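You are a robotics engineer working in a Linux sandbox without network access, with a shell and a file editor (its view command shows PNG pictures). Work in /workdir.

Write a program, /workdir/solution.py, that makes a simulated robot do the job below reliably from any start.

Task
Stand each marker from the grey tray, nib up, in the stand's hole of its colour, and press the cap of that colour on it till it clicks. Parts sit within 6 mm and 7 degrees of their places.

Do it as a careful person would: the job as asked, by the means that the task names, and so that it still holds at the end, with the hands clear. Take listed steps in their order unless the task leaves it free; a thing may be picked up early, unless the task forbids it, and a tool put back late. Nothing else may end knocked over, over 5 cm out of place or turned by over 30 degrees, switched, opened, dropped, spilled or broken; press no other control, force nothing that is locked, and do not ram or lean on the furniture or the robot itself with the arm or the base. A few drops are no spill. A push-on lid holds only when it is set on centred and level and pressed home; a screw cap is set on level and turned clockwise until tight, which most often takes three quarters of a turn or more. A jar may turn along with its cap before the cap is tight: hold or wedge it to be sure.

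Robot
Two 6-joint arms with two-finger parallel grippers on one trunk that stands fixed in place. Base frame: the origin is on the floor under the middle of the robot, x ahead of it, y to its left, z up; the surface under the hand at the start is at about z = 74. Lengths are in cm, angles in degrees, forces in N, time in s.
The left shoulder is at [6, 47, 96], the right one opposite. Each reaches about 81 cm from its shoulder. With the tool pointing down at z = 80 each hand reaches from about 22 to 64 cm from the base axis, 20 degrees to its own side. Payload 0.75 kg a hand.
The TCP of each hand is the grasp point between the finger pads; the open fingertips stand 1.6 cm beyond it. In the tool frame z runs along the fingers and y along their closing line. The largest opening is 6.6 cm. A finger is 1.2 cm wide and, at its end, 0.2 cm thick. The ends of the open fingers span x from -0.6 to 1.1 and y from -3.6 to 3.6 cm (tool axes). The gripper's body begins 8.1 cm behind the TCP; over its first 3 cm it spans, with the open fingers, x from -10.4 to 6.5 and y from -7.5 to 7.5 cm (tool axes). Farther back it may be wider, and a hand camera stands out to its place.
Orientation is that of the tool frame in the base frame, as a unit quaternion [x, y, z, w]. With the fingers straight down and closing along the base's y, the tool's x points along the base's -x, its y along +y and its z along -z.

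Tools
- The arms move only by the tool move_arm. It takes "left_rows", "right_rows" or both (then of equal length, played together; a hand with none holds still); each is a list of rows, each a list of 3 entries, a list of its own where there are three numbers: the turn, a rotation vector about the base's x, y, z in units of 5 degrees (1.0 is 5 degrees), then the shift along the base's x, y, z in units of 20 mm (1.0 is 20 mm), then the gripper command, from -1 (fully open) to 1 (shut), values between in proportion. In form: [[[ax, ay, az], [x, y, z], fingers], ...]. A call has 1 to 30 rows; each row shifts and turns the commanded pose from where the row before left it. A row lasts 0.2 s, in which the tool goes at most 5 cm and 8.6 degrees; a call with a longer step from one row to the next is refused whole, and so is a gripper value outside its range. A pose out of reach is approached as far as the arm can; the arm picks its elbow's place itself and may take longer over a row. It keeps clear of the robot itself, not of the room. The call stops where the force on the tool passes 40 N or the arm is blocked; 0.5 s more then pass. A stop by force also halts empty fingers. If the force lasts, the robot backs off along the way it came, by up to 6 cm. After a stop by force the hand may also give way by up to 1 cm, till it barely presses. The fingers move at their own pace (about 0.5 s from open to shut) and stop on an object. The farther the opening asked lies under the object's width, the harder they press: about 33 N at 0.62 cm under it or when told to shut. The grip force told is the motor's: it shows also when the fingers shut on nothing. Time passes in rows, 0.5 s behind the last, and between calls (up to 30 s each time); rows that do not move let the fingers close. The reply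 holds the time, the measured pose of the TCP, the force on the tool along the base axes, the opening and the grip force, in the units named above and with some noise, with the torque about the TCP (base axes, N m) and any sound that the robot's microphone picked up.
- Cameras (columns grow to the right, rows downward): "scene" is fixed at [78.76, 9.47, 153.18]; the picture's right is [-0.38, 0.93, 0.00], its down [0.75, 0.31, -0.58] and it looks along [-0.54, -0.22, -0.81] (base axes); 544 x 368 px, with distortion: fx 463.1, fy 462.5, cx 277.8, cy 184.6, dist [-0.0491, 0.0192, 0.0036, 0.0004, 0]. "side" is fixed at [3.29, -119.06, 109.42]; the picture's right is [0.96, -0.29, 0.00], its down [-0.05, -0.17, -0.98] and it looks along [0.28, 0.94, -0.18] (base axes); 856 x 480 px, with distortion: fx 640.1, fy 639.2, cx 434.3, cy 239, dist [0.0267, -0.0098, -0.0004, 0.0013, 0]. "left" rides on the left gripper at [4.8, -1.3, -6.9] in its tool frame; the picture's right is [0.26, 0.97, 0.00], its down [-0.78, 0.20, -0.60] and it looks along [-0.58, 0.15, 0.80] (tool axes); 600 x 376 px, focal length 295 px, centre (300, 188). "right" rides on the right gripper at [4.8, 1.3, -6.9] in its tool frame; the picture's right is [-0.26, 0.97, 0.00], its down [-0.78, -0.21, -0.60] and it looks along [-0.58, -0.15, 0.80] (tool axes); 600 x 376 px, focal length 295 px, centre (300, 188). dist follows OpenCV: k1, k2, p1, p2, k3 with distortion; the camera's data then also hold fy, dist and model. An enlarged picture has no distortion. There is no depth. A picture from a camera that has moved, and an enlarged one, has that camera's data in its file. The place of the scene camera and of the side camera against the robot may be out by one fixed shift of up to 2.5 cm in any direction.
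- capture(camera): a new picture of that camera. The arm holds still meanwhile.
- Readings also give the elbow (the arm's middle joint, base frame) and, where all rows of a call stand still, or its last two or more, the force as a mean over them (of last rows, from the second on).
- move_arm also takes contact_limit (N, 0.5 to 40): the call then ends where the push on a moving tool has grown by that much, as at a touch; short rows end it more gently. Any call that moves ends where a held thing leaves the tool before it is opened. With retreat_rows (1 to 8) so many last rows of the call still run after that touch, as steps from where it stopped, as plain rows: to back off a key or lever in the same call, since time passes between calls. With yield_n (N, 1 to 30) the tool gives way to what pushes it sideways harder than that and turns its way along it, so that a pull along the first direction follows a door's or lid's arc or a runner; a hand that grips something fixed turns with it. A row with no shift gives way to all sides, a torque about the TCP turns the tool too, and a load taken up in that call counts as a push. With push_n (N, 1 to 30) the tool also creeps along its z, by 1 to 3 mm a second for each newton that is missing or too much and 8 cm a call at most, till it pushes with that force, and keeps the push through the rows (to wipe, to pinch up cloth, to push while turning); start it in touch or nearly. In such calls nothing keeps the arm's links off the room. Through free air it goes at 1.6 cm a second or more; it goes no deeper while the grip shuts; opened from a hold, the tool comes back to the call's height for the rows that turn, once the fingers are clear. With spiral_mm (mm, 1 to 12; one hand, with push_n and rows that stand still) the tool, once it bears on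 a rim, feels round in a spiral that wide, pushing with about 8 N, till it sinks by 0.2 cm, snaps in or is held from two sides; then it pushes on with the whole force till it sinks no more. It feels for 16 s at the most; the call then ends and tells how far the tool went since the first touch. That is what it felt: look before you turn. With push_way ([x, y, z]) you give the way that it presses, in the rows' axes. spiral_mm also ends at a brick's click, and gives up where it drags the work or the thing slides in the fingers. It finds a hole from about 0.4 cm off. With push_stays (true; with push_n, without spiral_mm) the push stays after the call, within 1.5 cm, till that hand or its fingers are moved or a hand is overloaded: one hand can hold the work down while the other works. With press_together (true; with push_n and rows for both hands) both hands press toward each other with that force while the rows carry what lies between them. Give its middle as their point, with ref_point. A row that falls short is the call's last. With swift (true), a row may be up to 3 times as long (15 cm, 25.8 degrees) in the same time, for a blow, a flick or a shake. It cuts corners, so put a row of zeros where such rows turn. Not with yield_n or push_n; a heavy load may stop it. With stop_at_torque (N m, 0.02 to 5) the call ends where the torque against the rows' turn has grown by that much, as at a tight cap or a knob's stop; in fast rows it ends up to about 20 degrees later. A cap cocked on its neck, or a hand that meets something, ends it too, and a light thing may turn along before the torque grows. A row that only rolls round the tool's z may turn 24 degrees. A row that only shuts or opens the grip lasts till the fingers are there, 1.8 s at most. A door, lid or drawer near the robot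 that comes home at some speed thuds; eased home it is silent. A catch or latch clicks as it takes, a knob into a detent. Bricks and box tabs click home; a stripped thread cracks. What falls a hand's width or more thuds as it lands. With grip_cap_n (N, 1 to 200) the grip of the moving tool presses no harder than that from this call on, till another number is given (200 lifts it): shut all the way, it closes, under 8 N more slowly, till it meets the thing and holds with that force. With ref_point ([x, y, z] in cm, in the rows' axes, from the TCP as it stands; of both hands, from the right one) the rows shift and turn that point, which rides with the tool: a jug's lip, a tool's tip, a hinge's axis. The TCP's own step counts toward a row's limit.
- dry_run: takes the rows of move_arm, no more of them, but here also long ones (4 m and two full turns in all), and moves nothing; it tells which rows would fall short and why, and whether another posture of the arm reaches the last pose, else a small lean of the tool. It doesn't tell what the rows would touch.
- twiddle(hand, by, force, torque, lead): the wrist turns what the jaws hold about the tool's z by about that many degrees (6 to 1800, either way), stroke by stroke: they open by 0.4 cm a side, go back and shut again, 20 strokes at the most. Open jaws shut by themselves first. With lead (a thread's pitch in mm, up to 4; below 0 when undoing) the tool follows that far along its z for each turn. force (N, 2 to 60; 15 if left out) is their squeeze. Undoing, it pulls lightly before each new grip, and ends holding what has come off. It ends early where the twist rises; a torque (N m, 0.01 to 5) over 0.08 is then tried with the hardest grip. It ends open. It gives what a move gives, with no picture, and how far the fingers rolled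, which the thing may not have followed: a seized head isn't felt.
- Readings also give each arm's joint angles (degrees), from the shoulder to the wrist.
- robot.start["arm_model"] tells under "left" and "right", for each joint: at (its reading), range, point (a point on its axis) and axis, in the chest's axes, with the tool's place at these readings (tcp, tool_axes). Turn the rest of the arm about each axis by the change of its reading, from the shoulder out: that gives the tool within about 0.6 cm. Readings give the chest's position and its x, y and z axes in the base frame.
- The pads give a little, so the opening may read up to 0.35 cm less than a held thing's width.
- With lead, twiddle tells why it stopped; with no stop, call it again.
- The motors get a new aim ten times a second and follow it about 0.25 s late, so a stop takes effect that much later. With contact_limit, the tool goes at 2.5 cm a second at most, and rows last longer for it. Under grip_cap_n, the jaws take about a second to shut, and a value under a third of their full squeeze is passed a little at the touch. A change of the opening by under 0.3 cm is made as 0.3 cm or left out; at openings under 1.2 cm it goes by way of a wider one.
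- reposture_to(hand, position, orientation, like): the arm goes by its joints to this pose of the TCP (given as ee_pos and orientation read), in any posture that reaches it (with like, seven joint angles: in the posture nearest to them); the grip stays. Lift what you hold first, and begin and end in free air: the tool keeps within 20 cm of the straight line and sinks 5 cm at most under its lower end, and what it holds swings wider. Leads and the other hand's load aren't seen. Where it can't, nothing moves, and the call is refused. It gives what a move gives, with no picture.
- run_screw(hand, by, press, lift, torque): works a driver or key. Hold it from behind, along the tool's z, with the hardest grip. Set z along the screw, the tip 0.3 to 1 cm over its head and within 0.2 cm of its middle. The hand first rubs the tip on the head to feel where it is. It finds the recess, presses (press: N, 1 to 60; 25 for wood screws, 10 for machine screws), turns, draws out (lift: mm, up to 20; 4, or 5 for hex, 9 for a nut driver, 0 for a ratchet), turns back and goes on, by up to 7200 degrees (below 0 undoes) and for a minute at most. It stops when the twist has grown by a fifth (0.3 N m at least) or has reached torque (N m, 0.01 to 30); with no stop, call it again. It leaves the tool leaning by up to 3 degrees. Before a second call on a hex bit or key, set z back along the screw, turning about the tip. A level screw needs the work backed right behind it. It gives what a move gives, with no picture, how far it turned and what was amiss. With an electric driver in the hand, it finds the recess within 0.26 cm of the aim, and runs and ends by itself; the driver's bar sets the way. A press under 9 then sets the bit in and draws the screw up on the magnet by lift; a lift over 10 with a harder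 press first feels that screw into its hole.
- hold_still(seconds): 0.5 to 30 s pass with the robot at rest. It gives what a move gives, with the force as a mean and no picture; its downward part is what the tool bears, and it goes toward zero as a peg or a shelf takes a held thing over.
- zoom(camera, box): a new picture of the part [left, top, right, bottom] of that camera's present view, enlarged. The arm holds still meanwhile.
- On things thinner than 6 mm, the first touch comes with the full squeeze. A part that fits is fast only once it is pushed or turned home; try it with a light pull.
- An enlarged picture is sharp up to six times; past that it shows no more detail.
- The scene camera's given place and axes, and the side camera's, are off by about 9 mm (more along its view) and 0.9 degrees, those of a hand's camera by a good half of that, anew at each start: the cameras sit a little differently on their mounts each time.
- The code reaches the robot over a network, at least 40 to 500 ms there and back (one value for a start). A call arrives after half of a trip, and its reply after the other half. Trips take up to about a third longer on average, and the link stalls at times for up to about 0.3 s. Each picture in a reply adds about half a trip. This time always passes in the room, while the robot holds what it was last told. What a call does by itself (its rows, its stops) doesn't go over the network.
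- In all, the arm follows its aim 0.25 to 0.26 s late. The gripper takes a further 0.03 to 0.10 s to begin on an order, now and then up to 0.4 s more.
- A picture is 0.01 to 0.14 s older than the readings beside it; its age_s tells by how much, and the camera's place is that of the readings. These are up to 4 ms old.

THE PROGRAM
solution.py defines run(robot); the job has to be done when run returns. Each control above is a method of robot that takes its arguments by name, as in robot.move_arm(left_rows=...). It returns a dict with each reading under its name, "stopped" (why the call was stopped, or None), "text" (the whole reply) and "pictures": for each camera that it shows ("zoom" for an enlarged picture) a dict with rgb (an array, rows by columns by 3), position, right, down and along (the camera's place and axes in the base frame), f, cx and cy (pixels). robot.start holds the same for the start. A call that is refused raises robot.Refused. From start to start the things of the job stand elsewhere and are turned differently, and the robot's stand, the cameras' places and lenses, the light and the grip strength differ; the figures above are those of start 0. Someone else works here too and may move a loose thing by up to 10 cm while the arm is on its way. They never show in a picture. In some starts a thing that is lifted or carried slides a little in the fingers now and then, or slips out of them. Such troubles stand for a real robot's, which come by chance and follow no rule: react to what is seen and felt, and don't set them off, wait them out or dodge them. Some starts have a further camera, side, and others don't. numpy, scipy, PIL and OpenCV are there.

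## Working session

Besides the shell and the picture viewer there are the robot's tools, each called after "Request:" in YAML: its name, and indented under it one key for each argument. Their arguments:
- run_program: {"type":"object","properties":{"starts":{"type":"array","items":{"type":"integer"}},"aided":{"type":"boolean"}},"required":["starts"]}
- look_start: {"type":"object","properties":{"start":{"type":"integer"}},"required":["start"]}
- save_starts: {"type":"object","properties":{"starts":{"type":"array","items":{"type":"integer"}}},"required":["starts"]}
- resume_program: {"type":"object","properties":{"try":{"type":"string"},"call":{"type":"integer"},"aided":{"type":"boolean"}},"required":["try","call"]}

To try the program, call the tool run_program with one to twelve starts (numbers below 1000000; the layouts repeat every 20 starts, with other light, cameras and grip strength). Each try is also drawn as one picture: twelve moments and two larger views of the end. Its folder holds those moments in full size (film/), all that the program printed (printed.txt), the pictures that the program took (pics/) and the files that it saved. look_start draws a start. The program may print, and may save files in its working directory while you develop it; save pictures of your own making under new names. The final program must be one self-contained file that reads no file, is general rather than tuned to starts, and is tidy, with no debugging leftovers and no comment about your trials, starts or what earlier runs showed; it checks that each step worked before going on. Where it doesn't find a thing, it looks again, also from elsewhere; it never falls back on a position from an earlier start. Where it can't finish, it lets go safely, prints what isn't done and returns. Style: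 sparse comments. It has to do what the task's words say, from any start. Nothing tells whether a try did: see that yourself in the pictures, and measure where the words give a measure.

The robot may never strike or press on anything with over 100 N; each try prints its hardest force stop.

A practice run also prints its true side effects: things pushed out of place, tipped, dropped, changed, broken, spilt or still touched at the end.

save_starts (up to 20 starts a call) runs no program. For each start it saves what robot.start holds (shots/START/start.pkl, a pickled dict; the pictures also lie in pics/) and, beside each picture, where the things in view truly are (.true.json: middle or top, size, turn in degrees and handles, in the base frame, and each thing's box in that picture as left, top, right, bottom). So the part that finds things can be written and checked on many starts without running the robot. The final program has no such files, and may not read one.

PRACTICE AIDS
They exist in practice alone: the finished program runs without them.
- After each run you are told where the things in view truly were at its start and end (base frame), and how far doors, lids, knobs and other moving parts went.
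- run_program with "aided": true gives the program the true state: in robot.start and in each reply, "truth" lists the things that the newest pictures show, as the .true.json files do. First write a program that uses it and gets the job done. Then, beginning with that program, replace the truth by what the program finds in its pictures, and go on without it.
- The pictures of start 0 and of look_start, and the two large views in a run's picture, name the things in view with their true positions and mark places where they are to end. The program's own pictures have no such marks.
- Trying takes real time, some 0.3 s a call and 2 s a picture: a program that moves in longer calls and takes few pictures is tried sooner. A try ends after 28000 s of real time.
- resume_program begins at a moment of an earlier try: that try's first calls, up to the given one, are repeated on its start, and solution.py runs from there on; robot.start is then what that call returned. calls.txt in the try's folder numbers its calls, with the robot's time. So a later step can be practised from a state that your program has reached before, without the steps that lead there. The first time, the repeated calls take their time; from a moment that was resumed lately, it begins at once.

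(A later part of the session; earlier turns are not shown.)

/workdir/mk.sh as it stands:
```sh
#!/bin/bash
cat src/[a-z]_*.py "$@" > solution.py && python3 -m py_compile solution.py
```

```bash
cd /workdir; cat src/f_work.py
```

```text
# ---------------------------------------------------------------- the workplace

ORDER = ['red', 'blue', 'green', 'black', 'purple', 'pink', 'orange', 'yellow']
# Views for the calibration: azimuth from the shoulder's bearing, pitch, roll, distance.
CALIBRATION_VIEWS = [(0, 75, 0, 25), (45, 60, -30, 22), (-15, 50, -90, 25), (15, 40, 90, 28), (60, 30, 120, 25),
                     (15, 30, -150, 28), (-45, 60, 0, 22), (45, 40, -120, 25), (20, 60, 0, 20)]
SURVEY_VIEWS = [(-14, 4), (-8, 10), (-2, 12), (-2, 24), (-4, 36), (-15, 32), (-8, 22), (-15, 18)]


class Workplace:
    """The arms, the stand and the parts: where they are and how to move among them."""

    def __init__(self, robot):
        self.arms = left, right = [Arm(robot, 'left'), Arm(robot, 'right')]
        left.other, right.other = right, left
        self.parts = {(kind, colour): Part(kind, colour) for colour in ORDER for kind in ('marker', 'cap')}
        self.stand = np.array([50, 0, FLOOR, 0])
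        self.surveys, self.upset = 0, True
        self.tried = []

    def room(self, *without, arm=None, done=()):
        """The obstacles: without some parts, with those in done at their goals and, for an arm, with the other arm."""
        without += tuple(a.held[0] for a in self.arms if a.held)
        rods = [rod_of(p, self.goal(p), UP) if p in done else rod_of(p, p.centre, p.axis)
                for p in self.parts.values() if p not in without and (p in done or p.centre is not None)]
        free_to = max([p.centre[0] + 3 for p in self.loose()], default=0)
        return Room(self.stand, rods + (arm_rods(arm.other) if arm else []), free_to, self.tried)

    def loose(self):
        return [p for p in self.parts.values() if not p.placed and p.centre is not None]

    def marker_of(self, part):
        return self.parts['marker', part.colour]

    def mouth(self, colour):
        return on_stand(self.stand, HOLES[COLOURS.index(colour)])

    def goal(self, part):
        """Where the part's middle belongs."""
        marker = self.marker_of(part)
        height = marker.length / 2 - HOLE_DEPTH
        if part.kind == 'cap':
            height += marker.bands[0][-1][0] + part.length / 2
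        return self.mouth(part.colour) + height * UP

    # -------- moving

    def go(self, arm, path):
        stopped = arm.follow(path)['stopped']
        if stopped:
            raise Trouble(stopped)

    def route(self, arm, q):
        room, start = self.room(arm=arm), arm.q

        def gap(x):
            return room.clearance(arm, x, arm.width, *(arm.held or ()))
        ends = [(arm.pose(x)[0], gap(x)) for x in (start, q)]

        def is_free(x, margin):
            p = arm.pose(x)[0]
            return gap(x) > min(margin, *(g - .15 + .1 * margin * max(0, norm(p - end) - 2) for end, g in ends))

        def lifts(x):
            p, R = arm.pose(x)
            raised = [x] + [y for h in (1, 2, 3) for y in (arm.solve(p + 5 * h * UP, R), x - rad([0, 8 * h, 0, 0, 0, 0]))]
            return [y for y in raised if y is not None and y[1] > LOWEST[1]]
        for margin in (2, .8):
            outs, ins = ([y for y in lifts(x) if all(is_free(z, margin) for z in arm.sweep(x, y, 1.5))] for x in (start, q))
            ways = [[a, b] for a in outs for b in ins] + [[a, self.home(arm), b] for a in outs[-2:] for b in ins[-2:]]
            ways = [[(a, b) for a, b in zip([start] + way, way + [q]) if norm(a - b) > 0] for way in ways]
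            for legs in sorted(ways, key=lambda legs: sum(norm(a - b) + .1 for a, b in legs)):
                if all(is_free(x, margin) for a, b in legs for x in arm.sweep(a, b, 1.5)):
                    return [x for a, b in legs for x in arm.sweep(a, b)]
        return None

    def lift(self, arm, height):
        p, R = arm.pose()
        self.go(arm, arm.line(p + height * UP, R, .8))

    def travel(self, arm, q):
        for _ in range(3):
            if self.room().clearance(arm, arm.q, arm.width, *(arm.held or ())) < 0:
                self.lift(arm, 2)
        path = self.route(arm, q)
        if path is None:
            raise Trouble('no free way for the %s arm' % arm.name)
        self.go(arm, path)

    def home(self, arm):
        return arm.solve(np.array([28, 42. * arm.side, 100]), tool_axes(0, rad(80)))

    def park(self, arm):
        if norm(arm.q - self.home(arm)) > .1:
            self.travel(arm, self.home(arm))

    def busier_first(self):
        return sorted(self.arms, key=lambda arm: -norm(arm.q - self.home(arm)))

    def look_from(self, arm, target, poses, *without):
        """Brings the camera to the first of these (tool axes, distance) that is free and shows the target."""
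        room, scene = self.room(arm=arm), self.room(*without)
        for R, distance in poses:
            q = arm.view_pose(target, R, distance)
            if q is None or room.clearance(arm, q, arm.width) < 2.5:
                continue
            eye = arm.camera_pose(*arm.pose(q))[1]
            sight = np.linspace(target + 3 * unit(eye - target), eye, 30)
            path = self.route(arm, q) if scene.gaps(sight).min() > .7 else None
            if path:
                self.go(arm, path)
                return True
        return False

    # -------- getting to know the table

    def locate_stand(self):
        for arm in self.arms:
            self.park(arm)
        for y, arm in itertools.product((0, 14, -14), self.arms):
            target = np.array([50, y * arm.side, FLOOR + 8])
            self.park(arm.other)
            self.look_from(arm, target, [(tool_axes(heading(target - arm.shoulder), rad(65)), 30)])
            score, stand = seek_stand(arm.look(), self.stand, 28, rad(np.arange(-30, 31, 3)))
            if score > 3.5:
                self.stand = stand
                return
        raise Trouble('the stand was not found')

    def calibrate(self):
        sightings = []
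        for arm in self.arms:
            self.park(arm.other)
            count = 0
            for attempt, (azimuth, pitch, roll, distance) in enumerate(CALIBRATION_VIEWS * 2):
                again = attempt // len(CALIBRATION_VIEWS)
                if again and count >= 8:
                    break
                target = self.stand[:3] + 6 * UP
                R = tool_axes(heading(target - arm.shoulder) - arm.side * rad(azimuth), rad(pitch + 10 * again), -arm.side * rad(roll))
                if not self.look_from(arm, target, [(R, distance), (R, distance + 4)]):
                    continue
                view = arm.look()
                sighting = sight_stand(view, self.stand, 5, np.arange(-8, 9, 2), 4)
                if sighting:
                    count += 1
                    sightings.append((view, *sighting))
                    self.stand = calibrate(self.arms, self.stand, sightings)
            if count < 5:
                raise Trouble('the %s arm could not be calibrated' % arm.name)

    def track_stand(self, view, span=1, turns=(0,), rings=1, noise=0):
        sighting = sight_stand(view, self.stand, span, turns, rings)
        stand = moved_stand(self.stand, view, *sighting) if sighting else self.stand
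        if norm((stand - self.stand) * [1, 1, 1, 8]) > noise:
            self.stand = stand
            for part in self.parts.values():
                if part.placed:
                    part.centre, part.axis = self.goal(part), UP

    def survey(self):
        """Looks the table over, each time from a little elsewhere, and finds all loose parts."""
        swing = [0, 25, -25][self.surveys % 3]
        self.surveys, self.upset = self.surveys + 1, False
        views = []
        for arm in self.busier_first():
            self.park(arm.other)
            for x, y in SURVEY_VIEWS:
                target = on_stand(self.stand, np.array([x, arm.side * y, 1]))
                poses = [(tool_axes(self.stand[3] - arm.side * rad(azimuth + swing), rad(pitch)), 29)
                         for pitch in (100, 88, 76, 64) for azimuth in (0, 25, 50)]
                if self.look_from(arm, target, poses, *self.parts.values()):
                    views.append(arm.look())
                    self.track_stand(views[-1], 12, np.arange(-20, 21, 2), 4, .3)
        room = self.room()
        for part in self.parts.values():
            if not part.placed:
                found = [(self.merit(part, fits[0]), fits) for fits in find_anywhere(part, views, room) if fits]
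                merit, fits = max(found, key=lambda pair: pair[0], default=(0, None))
                if merit > .4:
                    part.note(fits, .15)

    def merit(self, part, fit):
        """The quality of a fit, less what speaks against it."""
        def near(spots, radius):
            return sum(norm((fit.centre - spot)[:2]) < radius for spot in spots)
        marker = self.marker_of(part)
        doubt = .15 * near(part.missed_at, 1.5) + ramp(fit.centre[0] - self.stand[0] - TABLE[0, 0, 0], -.2, -1.5)
        if part.centre is not None:
            doubt += .15 * (not near([part.centre], 3))
        if not is_lying(fit.axis):
            doubt += .3 * (not near(on_stand(self.stand, PEGS), .7))
        if part is not marker and marker in self.loose():
            doubt += .3 * near(map(marker.at, marker.band_middles), 1.2)
        return fit.quality - doubt
```

```bash
cd /workdir; cat src/g_job.py; cat dev/hook.py
```

```text
# ---------------------------------------------------------------- the job

WATCH_ANGLES = 70, 95, 50


class Job(Workplace):

    # -------- choosing a pick

    def direct_pick(self, part, centre, axis, done=(), dearest=np.inf):
        """The best pick after which the part can go straight to its goal, or None."""
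        at_goal = self.room(part, self.marker_of(part), done=done)
        return plan_pick(self.room(part, done=done), self.arms, centre, axis,
                         [h for h in side_holds(part, axis) if h[0] < dearest],
                         lambda arm, hold: cost_of(plan_place(at_goal, arm, part, hold, self.goal(part))))

    def any_pick(self, part, *without, done=(), least=.12):
        holds = list(side_holds(part, part.axis))
        if part.kind == 'cap' and is_lying(part.axis):
            holds += end_holds(part)
        return plan_pick(self.room(part, *without, done=done), self.arms, part.centre, part.axis, holds, least=least)

    def best_pick(self, part):
        """A direct pick, unless it is much easier to move the part elsewhere first."""
        detour = 1 if part.kind == 'cap' else 2.5
        direct = self.direct_pick(part, part.centre, part.axis)
        if cost_of(direct) < detour + 1:
            return direct
        spare = self.any_pick(part)
        return direct if cost_of(direct) < cost_of(spare) + detour else spare or self.any_pick(part, least=-.3)

    # -------- picking

    def hover(self, part, move):
        """Goes to where the hand's camera shows the whole part beyond the open fingers."""
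        arm, p, R = move.arm, move.p, move.R
        self.park(arm.other)
        room, inward = self.room(arm=arm), level(heading(arm.shoulder - p))
        ends = np.array([part.at(way * part.length / 2) for way in (1, -1)])
        offsets = -7 * R[:, 2], 7 * UP, 7 * UP + 2 * inward, 4.5 * UP, 11 * UP + 3 * inward, 13 * UP + 6 * inward
        poses = [arm.solve(p + offset + aside * R[:, 0], R) for offset in offsets for aside in (0, 2, 4)]
        for q in sorted((q for q in poses if q is not None), key=lambda q: not arm.has_in_view(q, ends)):
            for opening in (OPEN, 4.6, move.hold.opening):
                if room.clearance(arm, q, opening) > .6:
                    if arm.width > opening + .2:
                        arm.grip(opening)
                    self.travel(arm, q)
                    if arm.width < opening - .2:
                        arm.grip(opening)
                    return
        self.tried.append(move)
        raise Trouble('no room above the ' + part.name)

    def look_closely(self, arm, part):
        view = arm.look(part.centre, part.length + 3)
        axes = [rot_z(a) @ part.axis for a in rad([0, -8, 8] if part.kind == 'cap' else [0])]
        fits = find_near(part, [view], self.room(), part.at(part.band_middles[0]), axes, .75)
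        if fits and fits[0].quality > .5:
            part.note(fits, 1)
            return True
        return False

    def look_aside(self, arm, part, angle):
        """A close look from another side, by that angle from the hand's own."""
        azimuth = heading(part.centre - arm.shoulder)
        poses = [(tool_axes(azimuth + rad(a), rad(pitch), rad(roll)), distance) for distance in (17, 21)
                 for a in (angle, angle / 2) for pitch in (85, 70) for roll in (0, angle)]
        return self.look_from(arm, part.centre, poses, part) and self.look_closely(arm, part)

    def pick(self, part, planner):
        """Plans a pick, checks the part from close by, plans anew if need be, and takes it."""
        angles = [50, -50]
        for attempt in range(7):
            plan = planner(part)
            if not plan:
                raise Trouble('no way to take the ' + part.name)
            arm = plan.arm
            self.hover(part, plan)
            if not self.look_closely(arm, part):
                self.tried.append(plan)
                if angles and self.look_aside(arm, part, angles.pop()):
                    continue
                part.lose()
                raise Trouble('the %s is not where it was' % part.name)
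            if part.certainty < .12 and angles:
                self.look_aside(arm, part, angles.pop())
                continue
            least = min(.3, plan.gap - .1) - .05 * attempt
            move = best_move(self.room(part), arm, plan.hold, part.centre, part.axis, least=least, like=plan.R)
            if move:
                self.take(part, move)
                self.lift(arm, 4)
                return arm
        raise Trouble('no steady view of the ' + part.name)

    def take(self, part, move):
        arm, hold, p, R = move.arm, move.hold, move.p, move.R
        tip = np.array([PAD_X, 0, TIP])
        near = p + 1.5 * unit(UP - R[:, 2])
        self.tried.append(move)
        arm.grip(hold.opening)
        self.go(arm, arm.line(near, R, .9))
        arm.settle(near, R, tip, .13)
        self.go(arm, arm.line(p, R, .4))
        for left in range(5, -1, -1):
            miss = arm.miss(p, R, tip)
            if not left or miss[2] < -.6 or norm(miss) < .12 or left < 3 and miss[2] > -.25:
                break
            arm.settle(p, R, tip, .12, 1)
        if miss[2] > -.3:
            arm.grip(0)
        width = part.length if is_endwise(hold) else 2 * part.radius
        if arm.opening or not width - .55 < arm.width < width + .25:
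            if arm.width < .5:
                part.lose()
            arm.grip(hold.opening)
            self.lift(arm, 4)
            raise Trouble('the fingers missed the ' + part.name)
        p, R = arm.pose()
        axis = hold.axis if is_endwise(hold) else unit(part.axis @ R * [1, 0, 1])
        arm.held = part, hold._replace(centre=(part.centre - p) @ R * [1, 0, 1], axis=axis)

    def put_down(self, arm):
        """Lays what the hand holds on the tray, where it will be easy to take when its turn comes."""
        part, hold = arm.held
        self.park(arm.other)
        room, parts = self.room(), list(self.parts.values())
        best = np.inf, None, part.centre, part.axis
        for cost, centre, axis in resting_places(room, part, part.axis[2] < .7) + [(20, part.centre, part.axis)]:
            if cost + .7 > best[0]:
                break
            move = best_move(room, arm, hold, centre, axis, least=.3 if cost < 20 else -1)
            if move and cost + move.cost < best[0]:
                onward = self.direct_pick(part, centre, axis, parts[:parts.index(part)], 1.2)
                cost += move.cost + min(cost_of(onward), 6 + .3 * abs(centre[1]))
                best = min(best, (cost, move, centre, axis), key=lambda b: b[0])
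        _, move, centre, axis = best
        if not move:
            raise Trouble('no place for the ' + part.name)
        lowest = (move.p + FINGER_POINTS @ move.R.T)[:, 2].min()
        p = move.p + max(0, room.floor(centre) + .1 - lowest) * UP
        self.travel(arm, arm.solve(move.p + 4 * UP, move.R))
        self.go(arm, arm.line(p + .7 * UP, move.R, .8))
        arm.settle(p + .7 * UP, move.R, hold.centre, .15)
        self.go(arm, arm.line(p, move.R, .3))
        arm.held, part.centre, part.axis = None, centre, axis
        arm.grip(hold.opening)
        self.lift(arm, 4)

    def shift(self, part):
        arm = self.pick(part, self.any_pick)
        self.put_down(arm)

    def make_way(self, part):
        """Moves a loose neighbour aside if it makes this part hard to take."""
        cost = min(cost_of(self.any_pick(part)), 9)
        for other in self.loose() if cost > EASY else []:
            if (other is not part and norm(other.centre - part.centre) < 3 + (other.length + part.length) / 2
                    and cost_of(self.any_pick(part, other)) < cost - 1.5 and cost_of(self.any_pick(other)) < cost):
                self.shift(other)
                return

    def clear_round(self, marker):
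        """Moves the loose parts away that would be hard to take once this marker stands."""
        for other in self.loose():
            if other is not marker:
                later = cost_of(self.any_pick(other, done=[marker, self.parts['cap', marker.colour]]))
                if later > EASY and later > cost_of(self.any_pick(other)) + .5:
                    self.make_way(other)
                    self.shift(other)

    def fetch(self, part):
        """Takes the part, if need be by way of another place, and gives the move that brings it to its goal."""
        self.make_way(part)
        for _ in range(4):
            arm = self.pick(part, self.best_pick)
            move = plan_place(self.room(self.marker_of(part)), arm, part, arm.held[1], self.goal(part))
            if move:
                part.carried = True
                return move
            self.put_down(arm)
        raise Trouble('no hold by which to place the ' + part.name)

    # -------- placing

    def watch(self, arm, angle, target, *without):
        """Brings the other arm's camera to a new place that shows the target at about that angle to the holding fingers."""
        azimuth, last = heading(arm.pose()[1][:, 2]), arm.other.pose()[1]
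        angles = sorted((70, 55, 85, 100, 42), key=lambda a: abs(a - angle))
        poses = [(tool_axes(azimuth + arm.side * rad(a), rad(pitch)), distance)
                 for distance in (27, 33) for pitch in (45, 35, 58) for a in angles]
        poses.sort(key=lambda pose: norm(turn_of(pose[0] @ last.T)) < rad(7))
        if not self.look_from(arm.other, target, poses, *without):
            raise Trouble('no view of the stand')

    def measure_hold(self, arm, views):
        """Notes how the part lies in the hand. Gives whether it was seen there."""
        part, hold = arm.held
        p, R = arm.pose()
        fit = find_held(part, hold, views, p, R)
        if fit.quality > .25:
            arm.held = part, hold._replace(centre=(fit.centre - p) @ R, axis=fit.axis @ R)
        return fit.quality > .25

    def measure_standing(self, part, views, least=.35):
        """Notes where the part stands. Gives how far that is above its goal, or infinity if it isn't seen."""
        fit = find_standing(part, views, self.mouth(part.colour), self.goal(part))
        height = (fit.centre - self.goal(part))[2]
        if fit.quality < least or height < -.5:
            return np.inf
        part.centre, part.axis = fit.centre, fit.axis
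        return height

    def top_view(self, arm, part):
        return arm.look(self.goal(part) + (part.length / 2 - 2) * UP, 9)

    def bring(self, arm, end, axis=UP, step=.6, within=None):
        """Brings the held part's foot there, turning the hand as little as can be. Gives how high it stayed."""
        part, hold = arm.held
        foot = hold.centre - hold.axis * part.length / 2
        R = arm.pose()[1]
        for _ in range(2):
            R = turn(np.cross(R @ hold.axis, axis)) @ R
        self.go(arm, arm.line(end - R @ foot, R, step))
        if within:
            arm.settle(end - R @ foot, R, foot, within)
        return -arm.miss(end - R @ foot, R, foot)[2]

    def let_go(self, arm):
        """Opens the hand, draws it back and checks that the part is in its place."""
        part, arm.held = arm.held[0], None
        arm.grip(2 * part.radius + 1)
        p, R = arm.pose()
        part.centre, part.axis = self.goal(part), UP
        self.go(arm, arm.line(p - 4 * level(heading(R[:, 2])) + 3 * UP, R, .8))
        part.placed = self.measure_standing(part, [self.top_view(a, part) for a in self.arms]) < .5
        if not part.placed:
            raise Trouble('the %s is not seen in its place' % part.name)

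    def insert(self, arm, marker, depth, angle):
        self.watch(arm, angle, self.mouth(marker.colour) + 4 * UP)
        for _ in range(3):
            below = arm.other.look(self.mouth(marker.colour) + UP, 10)
            self.track_stand(below)
            mouth = self.mouth(marker.colour)
            if not self.measure_hold(arm, [below, arm.other.look(mouth + 10 * UP, 11), arm.look()]):
                return False
            before = arm.pose()[0]
            self.bring(arm, mouth + .5 * UP, within=.1)
            if norm((arm.pose()[0] - before)[:2]) < .5:
                break
        if self.bring(arm, mouth - 1.2 * UP, step=.35) < .6 and self.bring(arm, mouth - (depth - .2) * UP) < .8:
            return True
        self.bring(arm, mouth + 1.5 * UP)
        return False

    def stand_marker(self, marker):
        self.clear_round(marker)
        move = self.fetch(marker)
        arm, mouth = move.arm, self.mouth(marker.colour)
        depth = mouth[2] - (move.p + move.R @ move.hold.centre)[2] + marker.length / 2
        self.travel(arm, arm.solve(move.p + (depth + 1.5) * UP, move.R))
        if not any(self.insert(arm, marker, depth, angle) for angle in WATCH_ANGLES):
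            raise Trouble('the %s does not go in' % marker.name)
        self.let_go(arm)

    def set_on(self, arm, marker, angle):
        cap = arm.held[0]
        self.watch(arm, angle, self.mouth(cap.colour) + 5 * UP, marker)
        self.track_stand(arm.other.look(self.mouth(marker.colour), 10))
        for _ in range(3):
            nib = marker.at(marker.length / 2)
            views = [arm.other.look(nib, 10), arm.look(nib, 9)]
            if not self.measure_hold(arm, views):
                return False
            self.measure_standing(marker, views)
            before = arm.pose()[0]
            self.bring(arm, marker.at(marker.length / 2 + .4), marker.axis, within=.09)
            if norm((arm.pose()[0] - before)[:2]) < .4:
                break
        seat = marker.bands[0][-1][0]
        arm.clicked = False
        if all(self.bring(arm, marker.at(seat + h), marker.axis, .3) < .7 or arm.clicked for h in (1, 0)):
            hold = arm.held[1]
            cap.certainty += 1
            arm.press(hold.centre - hold.axis * cap.length / 2, 27)
        if not arm.clicked:
            cap.certainty -= .2
            self.bring(arm, marker.at(marker.length / 2 + 1), marker.axis)
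        return arm.clicked

    def cap_marker(self, cap):
        marker = self.marker_of(cap)
        move = self.fetch(cap)
        arm = move.arm
        self.travel(arm, arm.solve(move.p + 4 * UP, move.R))
        if not any(self.set_on(arm, marker, angle) for angle in WATCH_ANGLES):
            hold = arm.held[1]
            if cap.certainty < 0:
                arm.held, cap.certainty = (cap, hold._replace(axis=-hold.axis)), -cap.certainty
            raise Trouble('the %s does not click' % cap.name)
        self.let_go(arm)

    def press_home(self, part):
        """Takes hold of a part that has got to its place but may not be right down, and presses it."""
        move = plan_pick(self.room(part, self.marker_of(part)), self.arms, part.centre, UP, side_holds(part, UP))
        if not move:
            raise Trouble('no way to press the ' + part.name)
        arm = move.arm
        self.hover(part, move)
        self.watch(arm, WATCH_ANGLES[0], part.centre, part, self.marker_of(part))
        self.take(part, move)
        arm.clicked = False
        arm.press(arm.held[1].centre, 27 if part.kind == 'cap' else 9)
        self.let_go(arm)

    # -------- all in all

    def free_hands(self):
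        for arm in self.arms:
            if arm.held:
                arm.grip(0)
                if arm.width > .5:
                    self.put_down(arm)
                else:
                    arm.held[0].centre = arm.held = None

    def inspect_goal(self, part):
        """Looks with both hands for the part in its hole or on its marker. Gives what measure_standing gives."""
        target, views = self.goal(part) + (part.length / 2 - 2) * UP, []
        for arm in self.busier_first():
            self.park(arm.other)
            poses = [(tool_axes(-arm.side * rad(azimuth), rad(pitch)), 22) for pitch in (55, 70) for azimuth in (40, 20, 60)]
            if self.look_from(arm, target, poses, part, self.marker_of(part)):
                views.append(self.top_view(arm, part))
        return self.measure_standing(part, views, .45) if views else np.inf

    def place(self, part):
        self.free_hands()
        if part.carried and (part.centre is None or norm(part.centre - self.goal(part)) < 3):
            part.centre = None
            height = self.inspect_goal(part)
            part.placed = part.kind == 'marker' and height < .5
            if height < np.inf:
                return part.placed or self.press_home(part)
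        if self.upset or part.centre is None:
            self.survey()
        if part.centre is None:
            raise Trouble('the %s was not found' % part.name)
        (self.stand_marker if part.kind == 'marker' else self.cap_marker)(part)

    def work(self):
        self.locate_stand()
        self.calibrate()
        while self.surveys < 3 and len(self.loose()) < len(self.parts):
            self.survey()
        for _, part in itertools.product(range(3), self.parts.values()):
            for _ in range(3):
                if not part.placed and (part.kind == 'marker' or self.marker_of(part).placed):
                    self.attempt(self.place, part)

    def attempt(self, step, *arguments):
        try:
            step(*arguments)
        except (Trouble, self.arms[0].robot.Refused) as trouble:
            print(trouble)
            self.upset = True

    def finish(self):
        self.attempt(self.free_hands)
        for arm in self.arms * 2:
            self.attempt(self.park, arm)


def run(robot):
    job = Job(robot)
    job.attempt(job.work)
    job.finish()
    missing = [part.name for part in job.parts.values() if not part.placed]
    print('Not done: ' + ', '.join(missing) if missing else 'All markers stand in their holes with their caps on.')


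# ================= development hooks
import pickle, time, traceback, builtins
np.set_printoptions(precision=2, suppress=True, linewidth=190)
OUT = open('log.txt', 'w'); STATE = dict(n=0, t=0, truth={}, k=0); KEEP = True
def note(*a):
    builtins.print(f"[{STATE['n']} {STATE['t']:.0f}s]", *a, file=OUT, flush=True)
def print(*a):
    note('PRINT', *a); builtins.print(f"[{STATE['n']}]", str(a[0])[:110])
class Proxy:
    def __init__(s, r): s.r = r; s.start = r.start; s.Refused = r.Refused; s.take(r.start)
    def take(s, rep):
        for t in rep.get('truth') or []:
            STATE['truth'][t['name']] = t
    def __getattr__(s, name):
        def call(**k):
            rep = getattr(s.r, name)(**k); STATE['n'] += 1; STATE['t'] = rep.get('time', STATE['t']); s.take(rep)
            extra = {x: rep[x] for x in rep if name != 'zoom' and x not in ('pictures', 'text', 'truth', 'stopped', 'time') and not x.startswith(('left', 'right', 'chest', 'taken', 'stop'))}
            if name == 'move_arm':
                h = 'left' if 'left_rows' in k else 'right'; F = np.array(rep[h + '_contact_force'])
                if rep.get('stopped') or extra or norm(F) > 9: note(name, h, rep.get('stopped') or '', extra or '', 'F', F, 'w', rep[h + '_gripper_width'])
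            elif extra: note(name, extra)
            return rep
        return call
def true_pose(part):
    for n, t in STATE['truth'].items():
        w = n.split()
        if w[0] == part.colour and w[-1] == part.kind: return t
def overlay(tag, part, fit, views, bands=None):
    ims = []
    for v in views[:3]:
        im = np.clip(v.rgb[..., ::-1] * 200, 0, 255).astype(np.uint8).copy()
        e = cv2.morphologyEx(v.free, cv2.MORPH_GRADIENT, np.ones((2, 2), np.uint8)); im[e > 0] = (0, 160, 255)
        if fit:
            s, o, n = part.outline(fit.centre, fit.axis, v, bands or part.bands, .15)
            for u in np.clip(v.project(fit.centre + s * fit.axis + o), -999, 999): cv2.circle(im, (int(u[0] * 8), int(u[1] * 8)), 7, (255, 255, 0), -1, cv2.LINE_AA, 3)
        ims.append(cv2.resize(im, (600, 376)))
    cv2.imwrite(f"o{STATE['n']:04d}_{tag}_{part.colour}_{part.kind}.jpg", np.hstack(ims))
def report(tag, part, fit, more=''):
    t = true_pose(part)
    if not fit: return note(tag, part.name, 'NONE', t and t['centre'])
    s = f"q {fit.quality:.2f} c {fit.centre} yaw {deg(heading(fit.axis)):.0f} tilt {deg(np.arccos(np.clip(fit.axis[2], -1, 1))):.1f}"
    if t: s += f" | err {fit.centre - t['centre']} tyaw {t['yaw']} ttilt {t.get('tilt')}"
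    note(tag, part.name, s, more)
def packed(views):
    return [{k: (np.clip(x * 150, 0, 255).astype(np.uint8) if k == 'rgb' else x) for k, x in v.__dict__.items() if k not in ('arm', 'paints')} for v in views]
def keep(tag, part, views, *args):
    if KEEP: pickle.dump((tag, part.kind, part.colour, packed(views), args, true_pose(part)), open(f"v{STATE['n']:04d}_{tag}_{part.colour}_{part.kind}.pkl", 'wb'))
_any, _near, _held, _standing, _cal = find_anywhere, find_near, find_held, find_standing, calibrate
def find_anywhere(part, views, room):
    if STATE.get('sv') != STATE['n']:
        STATE['sv'] = STATE['n']; note('survey views', len(views))
        if KEEP: pickle.dump((packed(views), room.stand, dict(STATE['truth'])), open(f"s{STATE['n']:04d}.pkl", 'wb'))
    STATE['quiet'] = True; f = list(_any(part, views, room)); STATE['quiet'] = False; return f
_note = Part.note
def noted(s, fits, weight):
    _note(s, fits, weight)
    report('survey' if weight < 1 else 'near', s, Fit(fits[0].quality, s.centre, s.axis), f'cert {s.certainty:.2f} m {fits[0].quality - fits[1].quality:.2f}')
Part.note = noted
def find_near(part, views, room, *a):
    f = _near(part, views, room, *a)
    if not STATE.get('quiet'):
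        if not f or f[0].quality <= .5: report('near-bad', part, f and f[0])
        overlay('near', part, f and f[0], views); keep('near', part, views, room.stand, *a)
    return f
def find_held(part, hold, views, p, R):
    f = _held(part, hold, views, p, R); report('held', part, f, f"slid {(f.centre - p) @ R - hold.centre} {deg(np.cross(hold.axis, f.axis @ R))}"); overlay('held', part, f, views)
    keep('held', part, views, tuple(hold), p, R)
    return f
def find_standing(part, views, mouth, centre):
    f = _standing(part, views, mouth, centre); report('standing', part, f, f"off {f.centre - centre}"); overlay('stand', part, f, views, part.bands[::2])
    keep('standing', part, views, mouth, centre)
    return f
def calibrate(arms, stand, sightings):
    r = _cal(arms, stand, sightings); STATE['cal'] = (len(sightings), r); return r
_settle = Arm.settle
def settle(s, p, R, point=np.zeros(3), *a, **k):
    n = STATE['n']; r = _settle(s, p, R, point, *a, **k); p0, R0 = s.pose()
    if norm(s.miss(p, R, point)) > .3 or STATE['n'] - n > 3: note('settle', STATE['n'] - n, p0 + R0 @ point - p - R @ point, round(deg(norm(turn_of(R @ R0.T))), 2))
    return r
Arm.settle = settle
def traced(name, show=lambda *a: '', after=None):
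    f = getattr(Job, name)
    def g(s, *a, **k):
        if show: note('>', name, show(s, *a))
        try: r = f(s, *a, **k)
        except Trouble as e: note('!', name, e); raise
        if after: note('<', name, after(r, s, *a))
        return r
    setattr(Job, name, g)
def about(m):
    h = m.hold
    return f"{m.arm.name} cost {m.cost:.1f} gap {m.gap:.2f} open {h.opening:.2f} c {h.centre} " + ('end' if abs(h.axis[1]) > .5 else f"tilt {deg(np.arcsin(-h.axis[2])):.0f}{' flip' if h.axis[0] > 0 else ''}") + f" q {deg(m.arm.solve(m.p, m.R)).round()}"
traced('take', lambda s, part, m: part.name + ' ' + about(m), lambda r, s, part, m: m.arm.width)
traced('let_go', lambda s, arm, *a: f"{arm.width} {arm.pose()[0]} {deg(arm.q).round()}")
traced('survey', lambda s, *a: STATE.get('cal') if not s.surveys else '')
traced('press_home', lambda s, part: part.name)
traced('inspect_goal', None, lambda r, s, part: f'{part.name} {r:.2f}')
traced('look_aside', lambda s, arm, part, a: part.name, lambda r, *a: r)
_track = Job.track_stand
def track(s, view, *a):
    old = s.stand; _track(s, view, *a)
    if not a or s.stand is not old: note('stand', (s.stand - old) * [1, 1, 1, 8] if s.stand is not old else 'unseen')
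Job.track_stand = track
traced('shift', lambda s, part: part.name)
traced('put_down', lambda s, arm: arm.held[0].name, lambda r, s, arm: '')
traced('bring', None, lambda r, s, arm, end, *a: f"{end} high {r:.2f}")
_run = run
def run(robot):
    t0 = time.process_time()
    try: _run(Proxy(robot))
    except Exception:
        traceback.print_exc(file=OUT); builtins.print(traceback.format_exc()[-400:])
    note('cpu', time.process_time() - t0); OUT.close()
```

```bash
cd /workdir; ls runs; ls runs/014* | head -20; grep -h "PRINT" runs/*/*/log.txt 2>/dev/null | sed 's/^\[[^]]*\] //' | sed -E 's/(red|blue|green|black|purple|pink|orange|yellow) //' | sort | uniq -c | sort -rn | head -30; cat dev/lg.sh
```

```text
002_start0
003_start0
003_start3
003_start7
004_start0
005_start0
006_start0
006_start3
007_start0
008_start0
009_start0
009_start1
010_start10
010_start2
010_start3
010_start7
010_start8
010_start9
011_start10
011_start11
011_start14
011_start4
011_start5
011_start6
012_start12
012_start13
012_start15
012_start16
012_start17
012_start18
012_start19
012_start25
012_start26
013_start40
013_start41
013_start42
013_start43
013_start44
013_start45
013_start46
013_start47
013_start48
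013_start49
013_start50
013_start51
014_start52
014_start53
014_start54
014_start55
014_start56
014_start57
014_start58
014_start59
014_start62
014_start64
014_start67
014_start70
runs/014_start52:
calls.txt
film
film.png
log.txt
o0114_near_red_marker.jpg
o0125_held_red_marker.jpg
o0132_stand_red_marker.jpg
o0137_near_red_cap.jpg
o0150_held_red_cap.jpg
o0150_stand_red_marker.jpg
o0165_stand_red_cap.jpg
o0169_near_blue_marker.jpg
o0184_held_blue_marker.jpg
o0194_stand_blue_marker.jpg
o0199_near_blue_cap.jpg
o0209_held_blue_cap.jpg
o0209_stand_blue_marker.jpg
o0222_stand_blue_cap.jpg
o0227_near_green_marker.jpg
#!/bin/bash
grep -v "survey [a-z]* [mc]\|   F \[\|\] ! \|survey views" runs/$1/log.txt | awk -F'[][ ]' -v a=$2 -v b=$3 '($2>=a && $2<=b)' | cut -c1-${4:-175}
```

```bash
cd /workdir; grep -h "PRINT" runs/*/log.txt 2>/dev/null | sed 's/^\[[^]]*\] //' | sed -E 's/(red|blue|green|black|purple|pink|orange|yellow) //' | sort | uniq -c | sort -rn | head -30; grep -l "left the\|slipped\|no longer" runs/*/log.txt; grep -n "thud\|slip" runs/*/log.txt | head -20
```

```text
     44 PRINT All markers stand in their holes with their caps on.
     15 PRINT the cap is not where it was
     12 PRINT no steady view of the cap
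     10 PRINT the fingers missed the cap
      9 PRINT the marker is not where it was
      5 PRINT no hold by which to place the cap
      3 PRINT the cap does not click
      2 PRINT the marker does not show in the hand
      2 PRINT the fingers missed the marker
      2 PRINT a pose is out of reach
      1 PRINT the cap is not seen in its place
      1 PRINT the cap does not show in the hand
      1 PRINT stopped in row 7 (left hand): the held thing left the tool; the commanded pose is now the measuone
      1 PRINT Not done: marker, orange cap
      1 PRINT Not done: marker, blue cap
      1 PRINT Not done: cap
runs/010_start10/log.txt
```

```bash
cd /workdir; n=$(grep -n "left the" runs/010_start10/log.txt | head -1 | cut -d: -f1); sed -n "$((n-12)),$((n+30))p" runs/010_start10/log.txt | grep -v "survey [a-z]* [mc]" | cut -c1-220; sed -n 1,12p runs/014_start52/calls.txt | cut -c1-200; cat dev/ed.py
```

```text
[398 1044s] move_arm left   F [ 8.8 -4.7 -1.6] w 2.59
[403 1054s] < take 1.34
[409 1071s] held purple marker q 0.70 c [47.85  0.28 87.19] yaw 119 tilt 1.0 | err [ 0.05  0.58 -0.01] tyaw -107.0 ttilt 1 slid [-0.18  0.04 -0.09] [ 0.19 -0.76 -0.54]
[411 1076s] < bring [47.86  0.38 79.56] high 0.00
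[412 1078s] < bring [47.86  0.38 77.86] high 0.25
[413 1080s] < bring [47.86  0.38 75.41] high 0.03
[413 1080s] > let_go 1.34 [47.14  0.59 82.57] [ -61.   49.   86.  108.   46. -134.]
[417 1085s] standing purple marker q 0.83 c [47.89  0.4  81.68] yaw -154 tilt 0.2 | err [-0.01  0.6   0.08] tyaw -106.0 ttilt 0 off [ 0.02  0.02 -0.03]
[421 1101s] near purple cap q 0.76 c [33.   11.37 75.14] yaw -102 tilt 90.6 | err [-0.1   0.47  0.04] tyaw -148.0 ttilt 91 
[424 1113s] near purple cap q 0.69 c [33.01 11.09 75.19] yaw -101 tilt 90.7 | err [-0.09  0.19  0.09] tyaw -148.0 ttilt 91 
[424 1113s] > take purple cap left cost 3.6 gap -0.01 open 2.56 c [-0.49  0.    1.45] tilt -10 q [-46.  38.  94. -17.  52.  65.]
[429 1123s] < take 1.31
[430 1126s] move_arm left stopped in row 7 (left hand): the held thing left the tool; the commanded pose is now the measured one  F [-4.2  3.3  0.1] w 0.0
[430 1126s] PRINT stopped in row 7 (left hand): the held thing left the tool; the commanded pose is now the measured one
[431 1127s] > survey 
[435 1138s] move_arm left   F [-8.5  6.3 -3. ] w 0.0
[442 1156s] move_arm right   F [-7.4 -9.  -4.6] w 2.56
[446 1162s] move_arm right   F [18.3  7.1  3. ] w 2.56
[453 1181s] near purple cap NONE [32.7, 11.0, 75.1]
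[453 1181s] PRINT the purple cap is not where it was
[453 1181s] > survey 
[456 1190s] move_arm left   F [-7.1  6.  -4.7] w 6.59
[463 1207s] move_arm right   F [-5.9 -8.2 -3.6] w 2.56
[465 1210s] move_arm right   F [11.1 10.5  3.2] w 2.56
[467 1213s] move_arm right   F [-9.1 -2.9 -4.5] w 2.56
1 5.3 s move_arm
2 10.6 s move_arm
3 15.0 s move_arm
4 15.4 s capture
5 18.8 s move_arm
6 19.2 s capture
7 24.9 s move_arm
8 25.2 s capture
9 30.9 s move_arm
10 31.3 s capture
11 35.9 s move_arm
12 40.4 s move_arm
def sub(path, old, new, count=1):
    path = '/workdir/src/' + path + '.py'
    s = open(path).read()
    assert old in s, (path, old)
    open(path, 'w').write(s.replace(old, new, count))
def between(path, a, b, new):
    path = '/workdir/src/' + path + '.py'
    s = open(path).read()
    i = s.index(a); j = s.index(b, i + 1) if b else len(s)
    open(path, 'w').write(s[:i] + new + s[j:])
```

```bash
cd /workdir; cp -r src dev/src_014; ./mk.sh; wc -l solution.py; grep -n "open(\|pickle\|truth" solution.py; awk 'length>130{print FILENAME": "FNR": "length}' solution.py; python3 -m pyflakes solution.py 2>&1 | head
```

```text
1542 solution.py
solution.py: 1105: 135
python3.13: No module named pyflakes
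```

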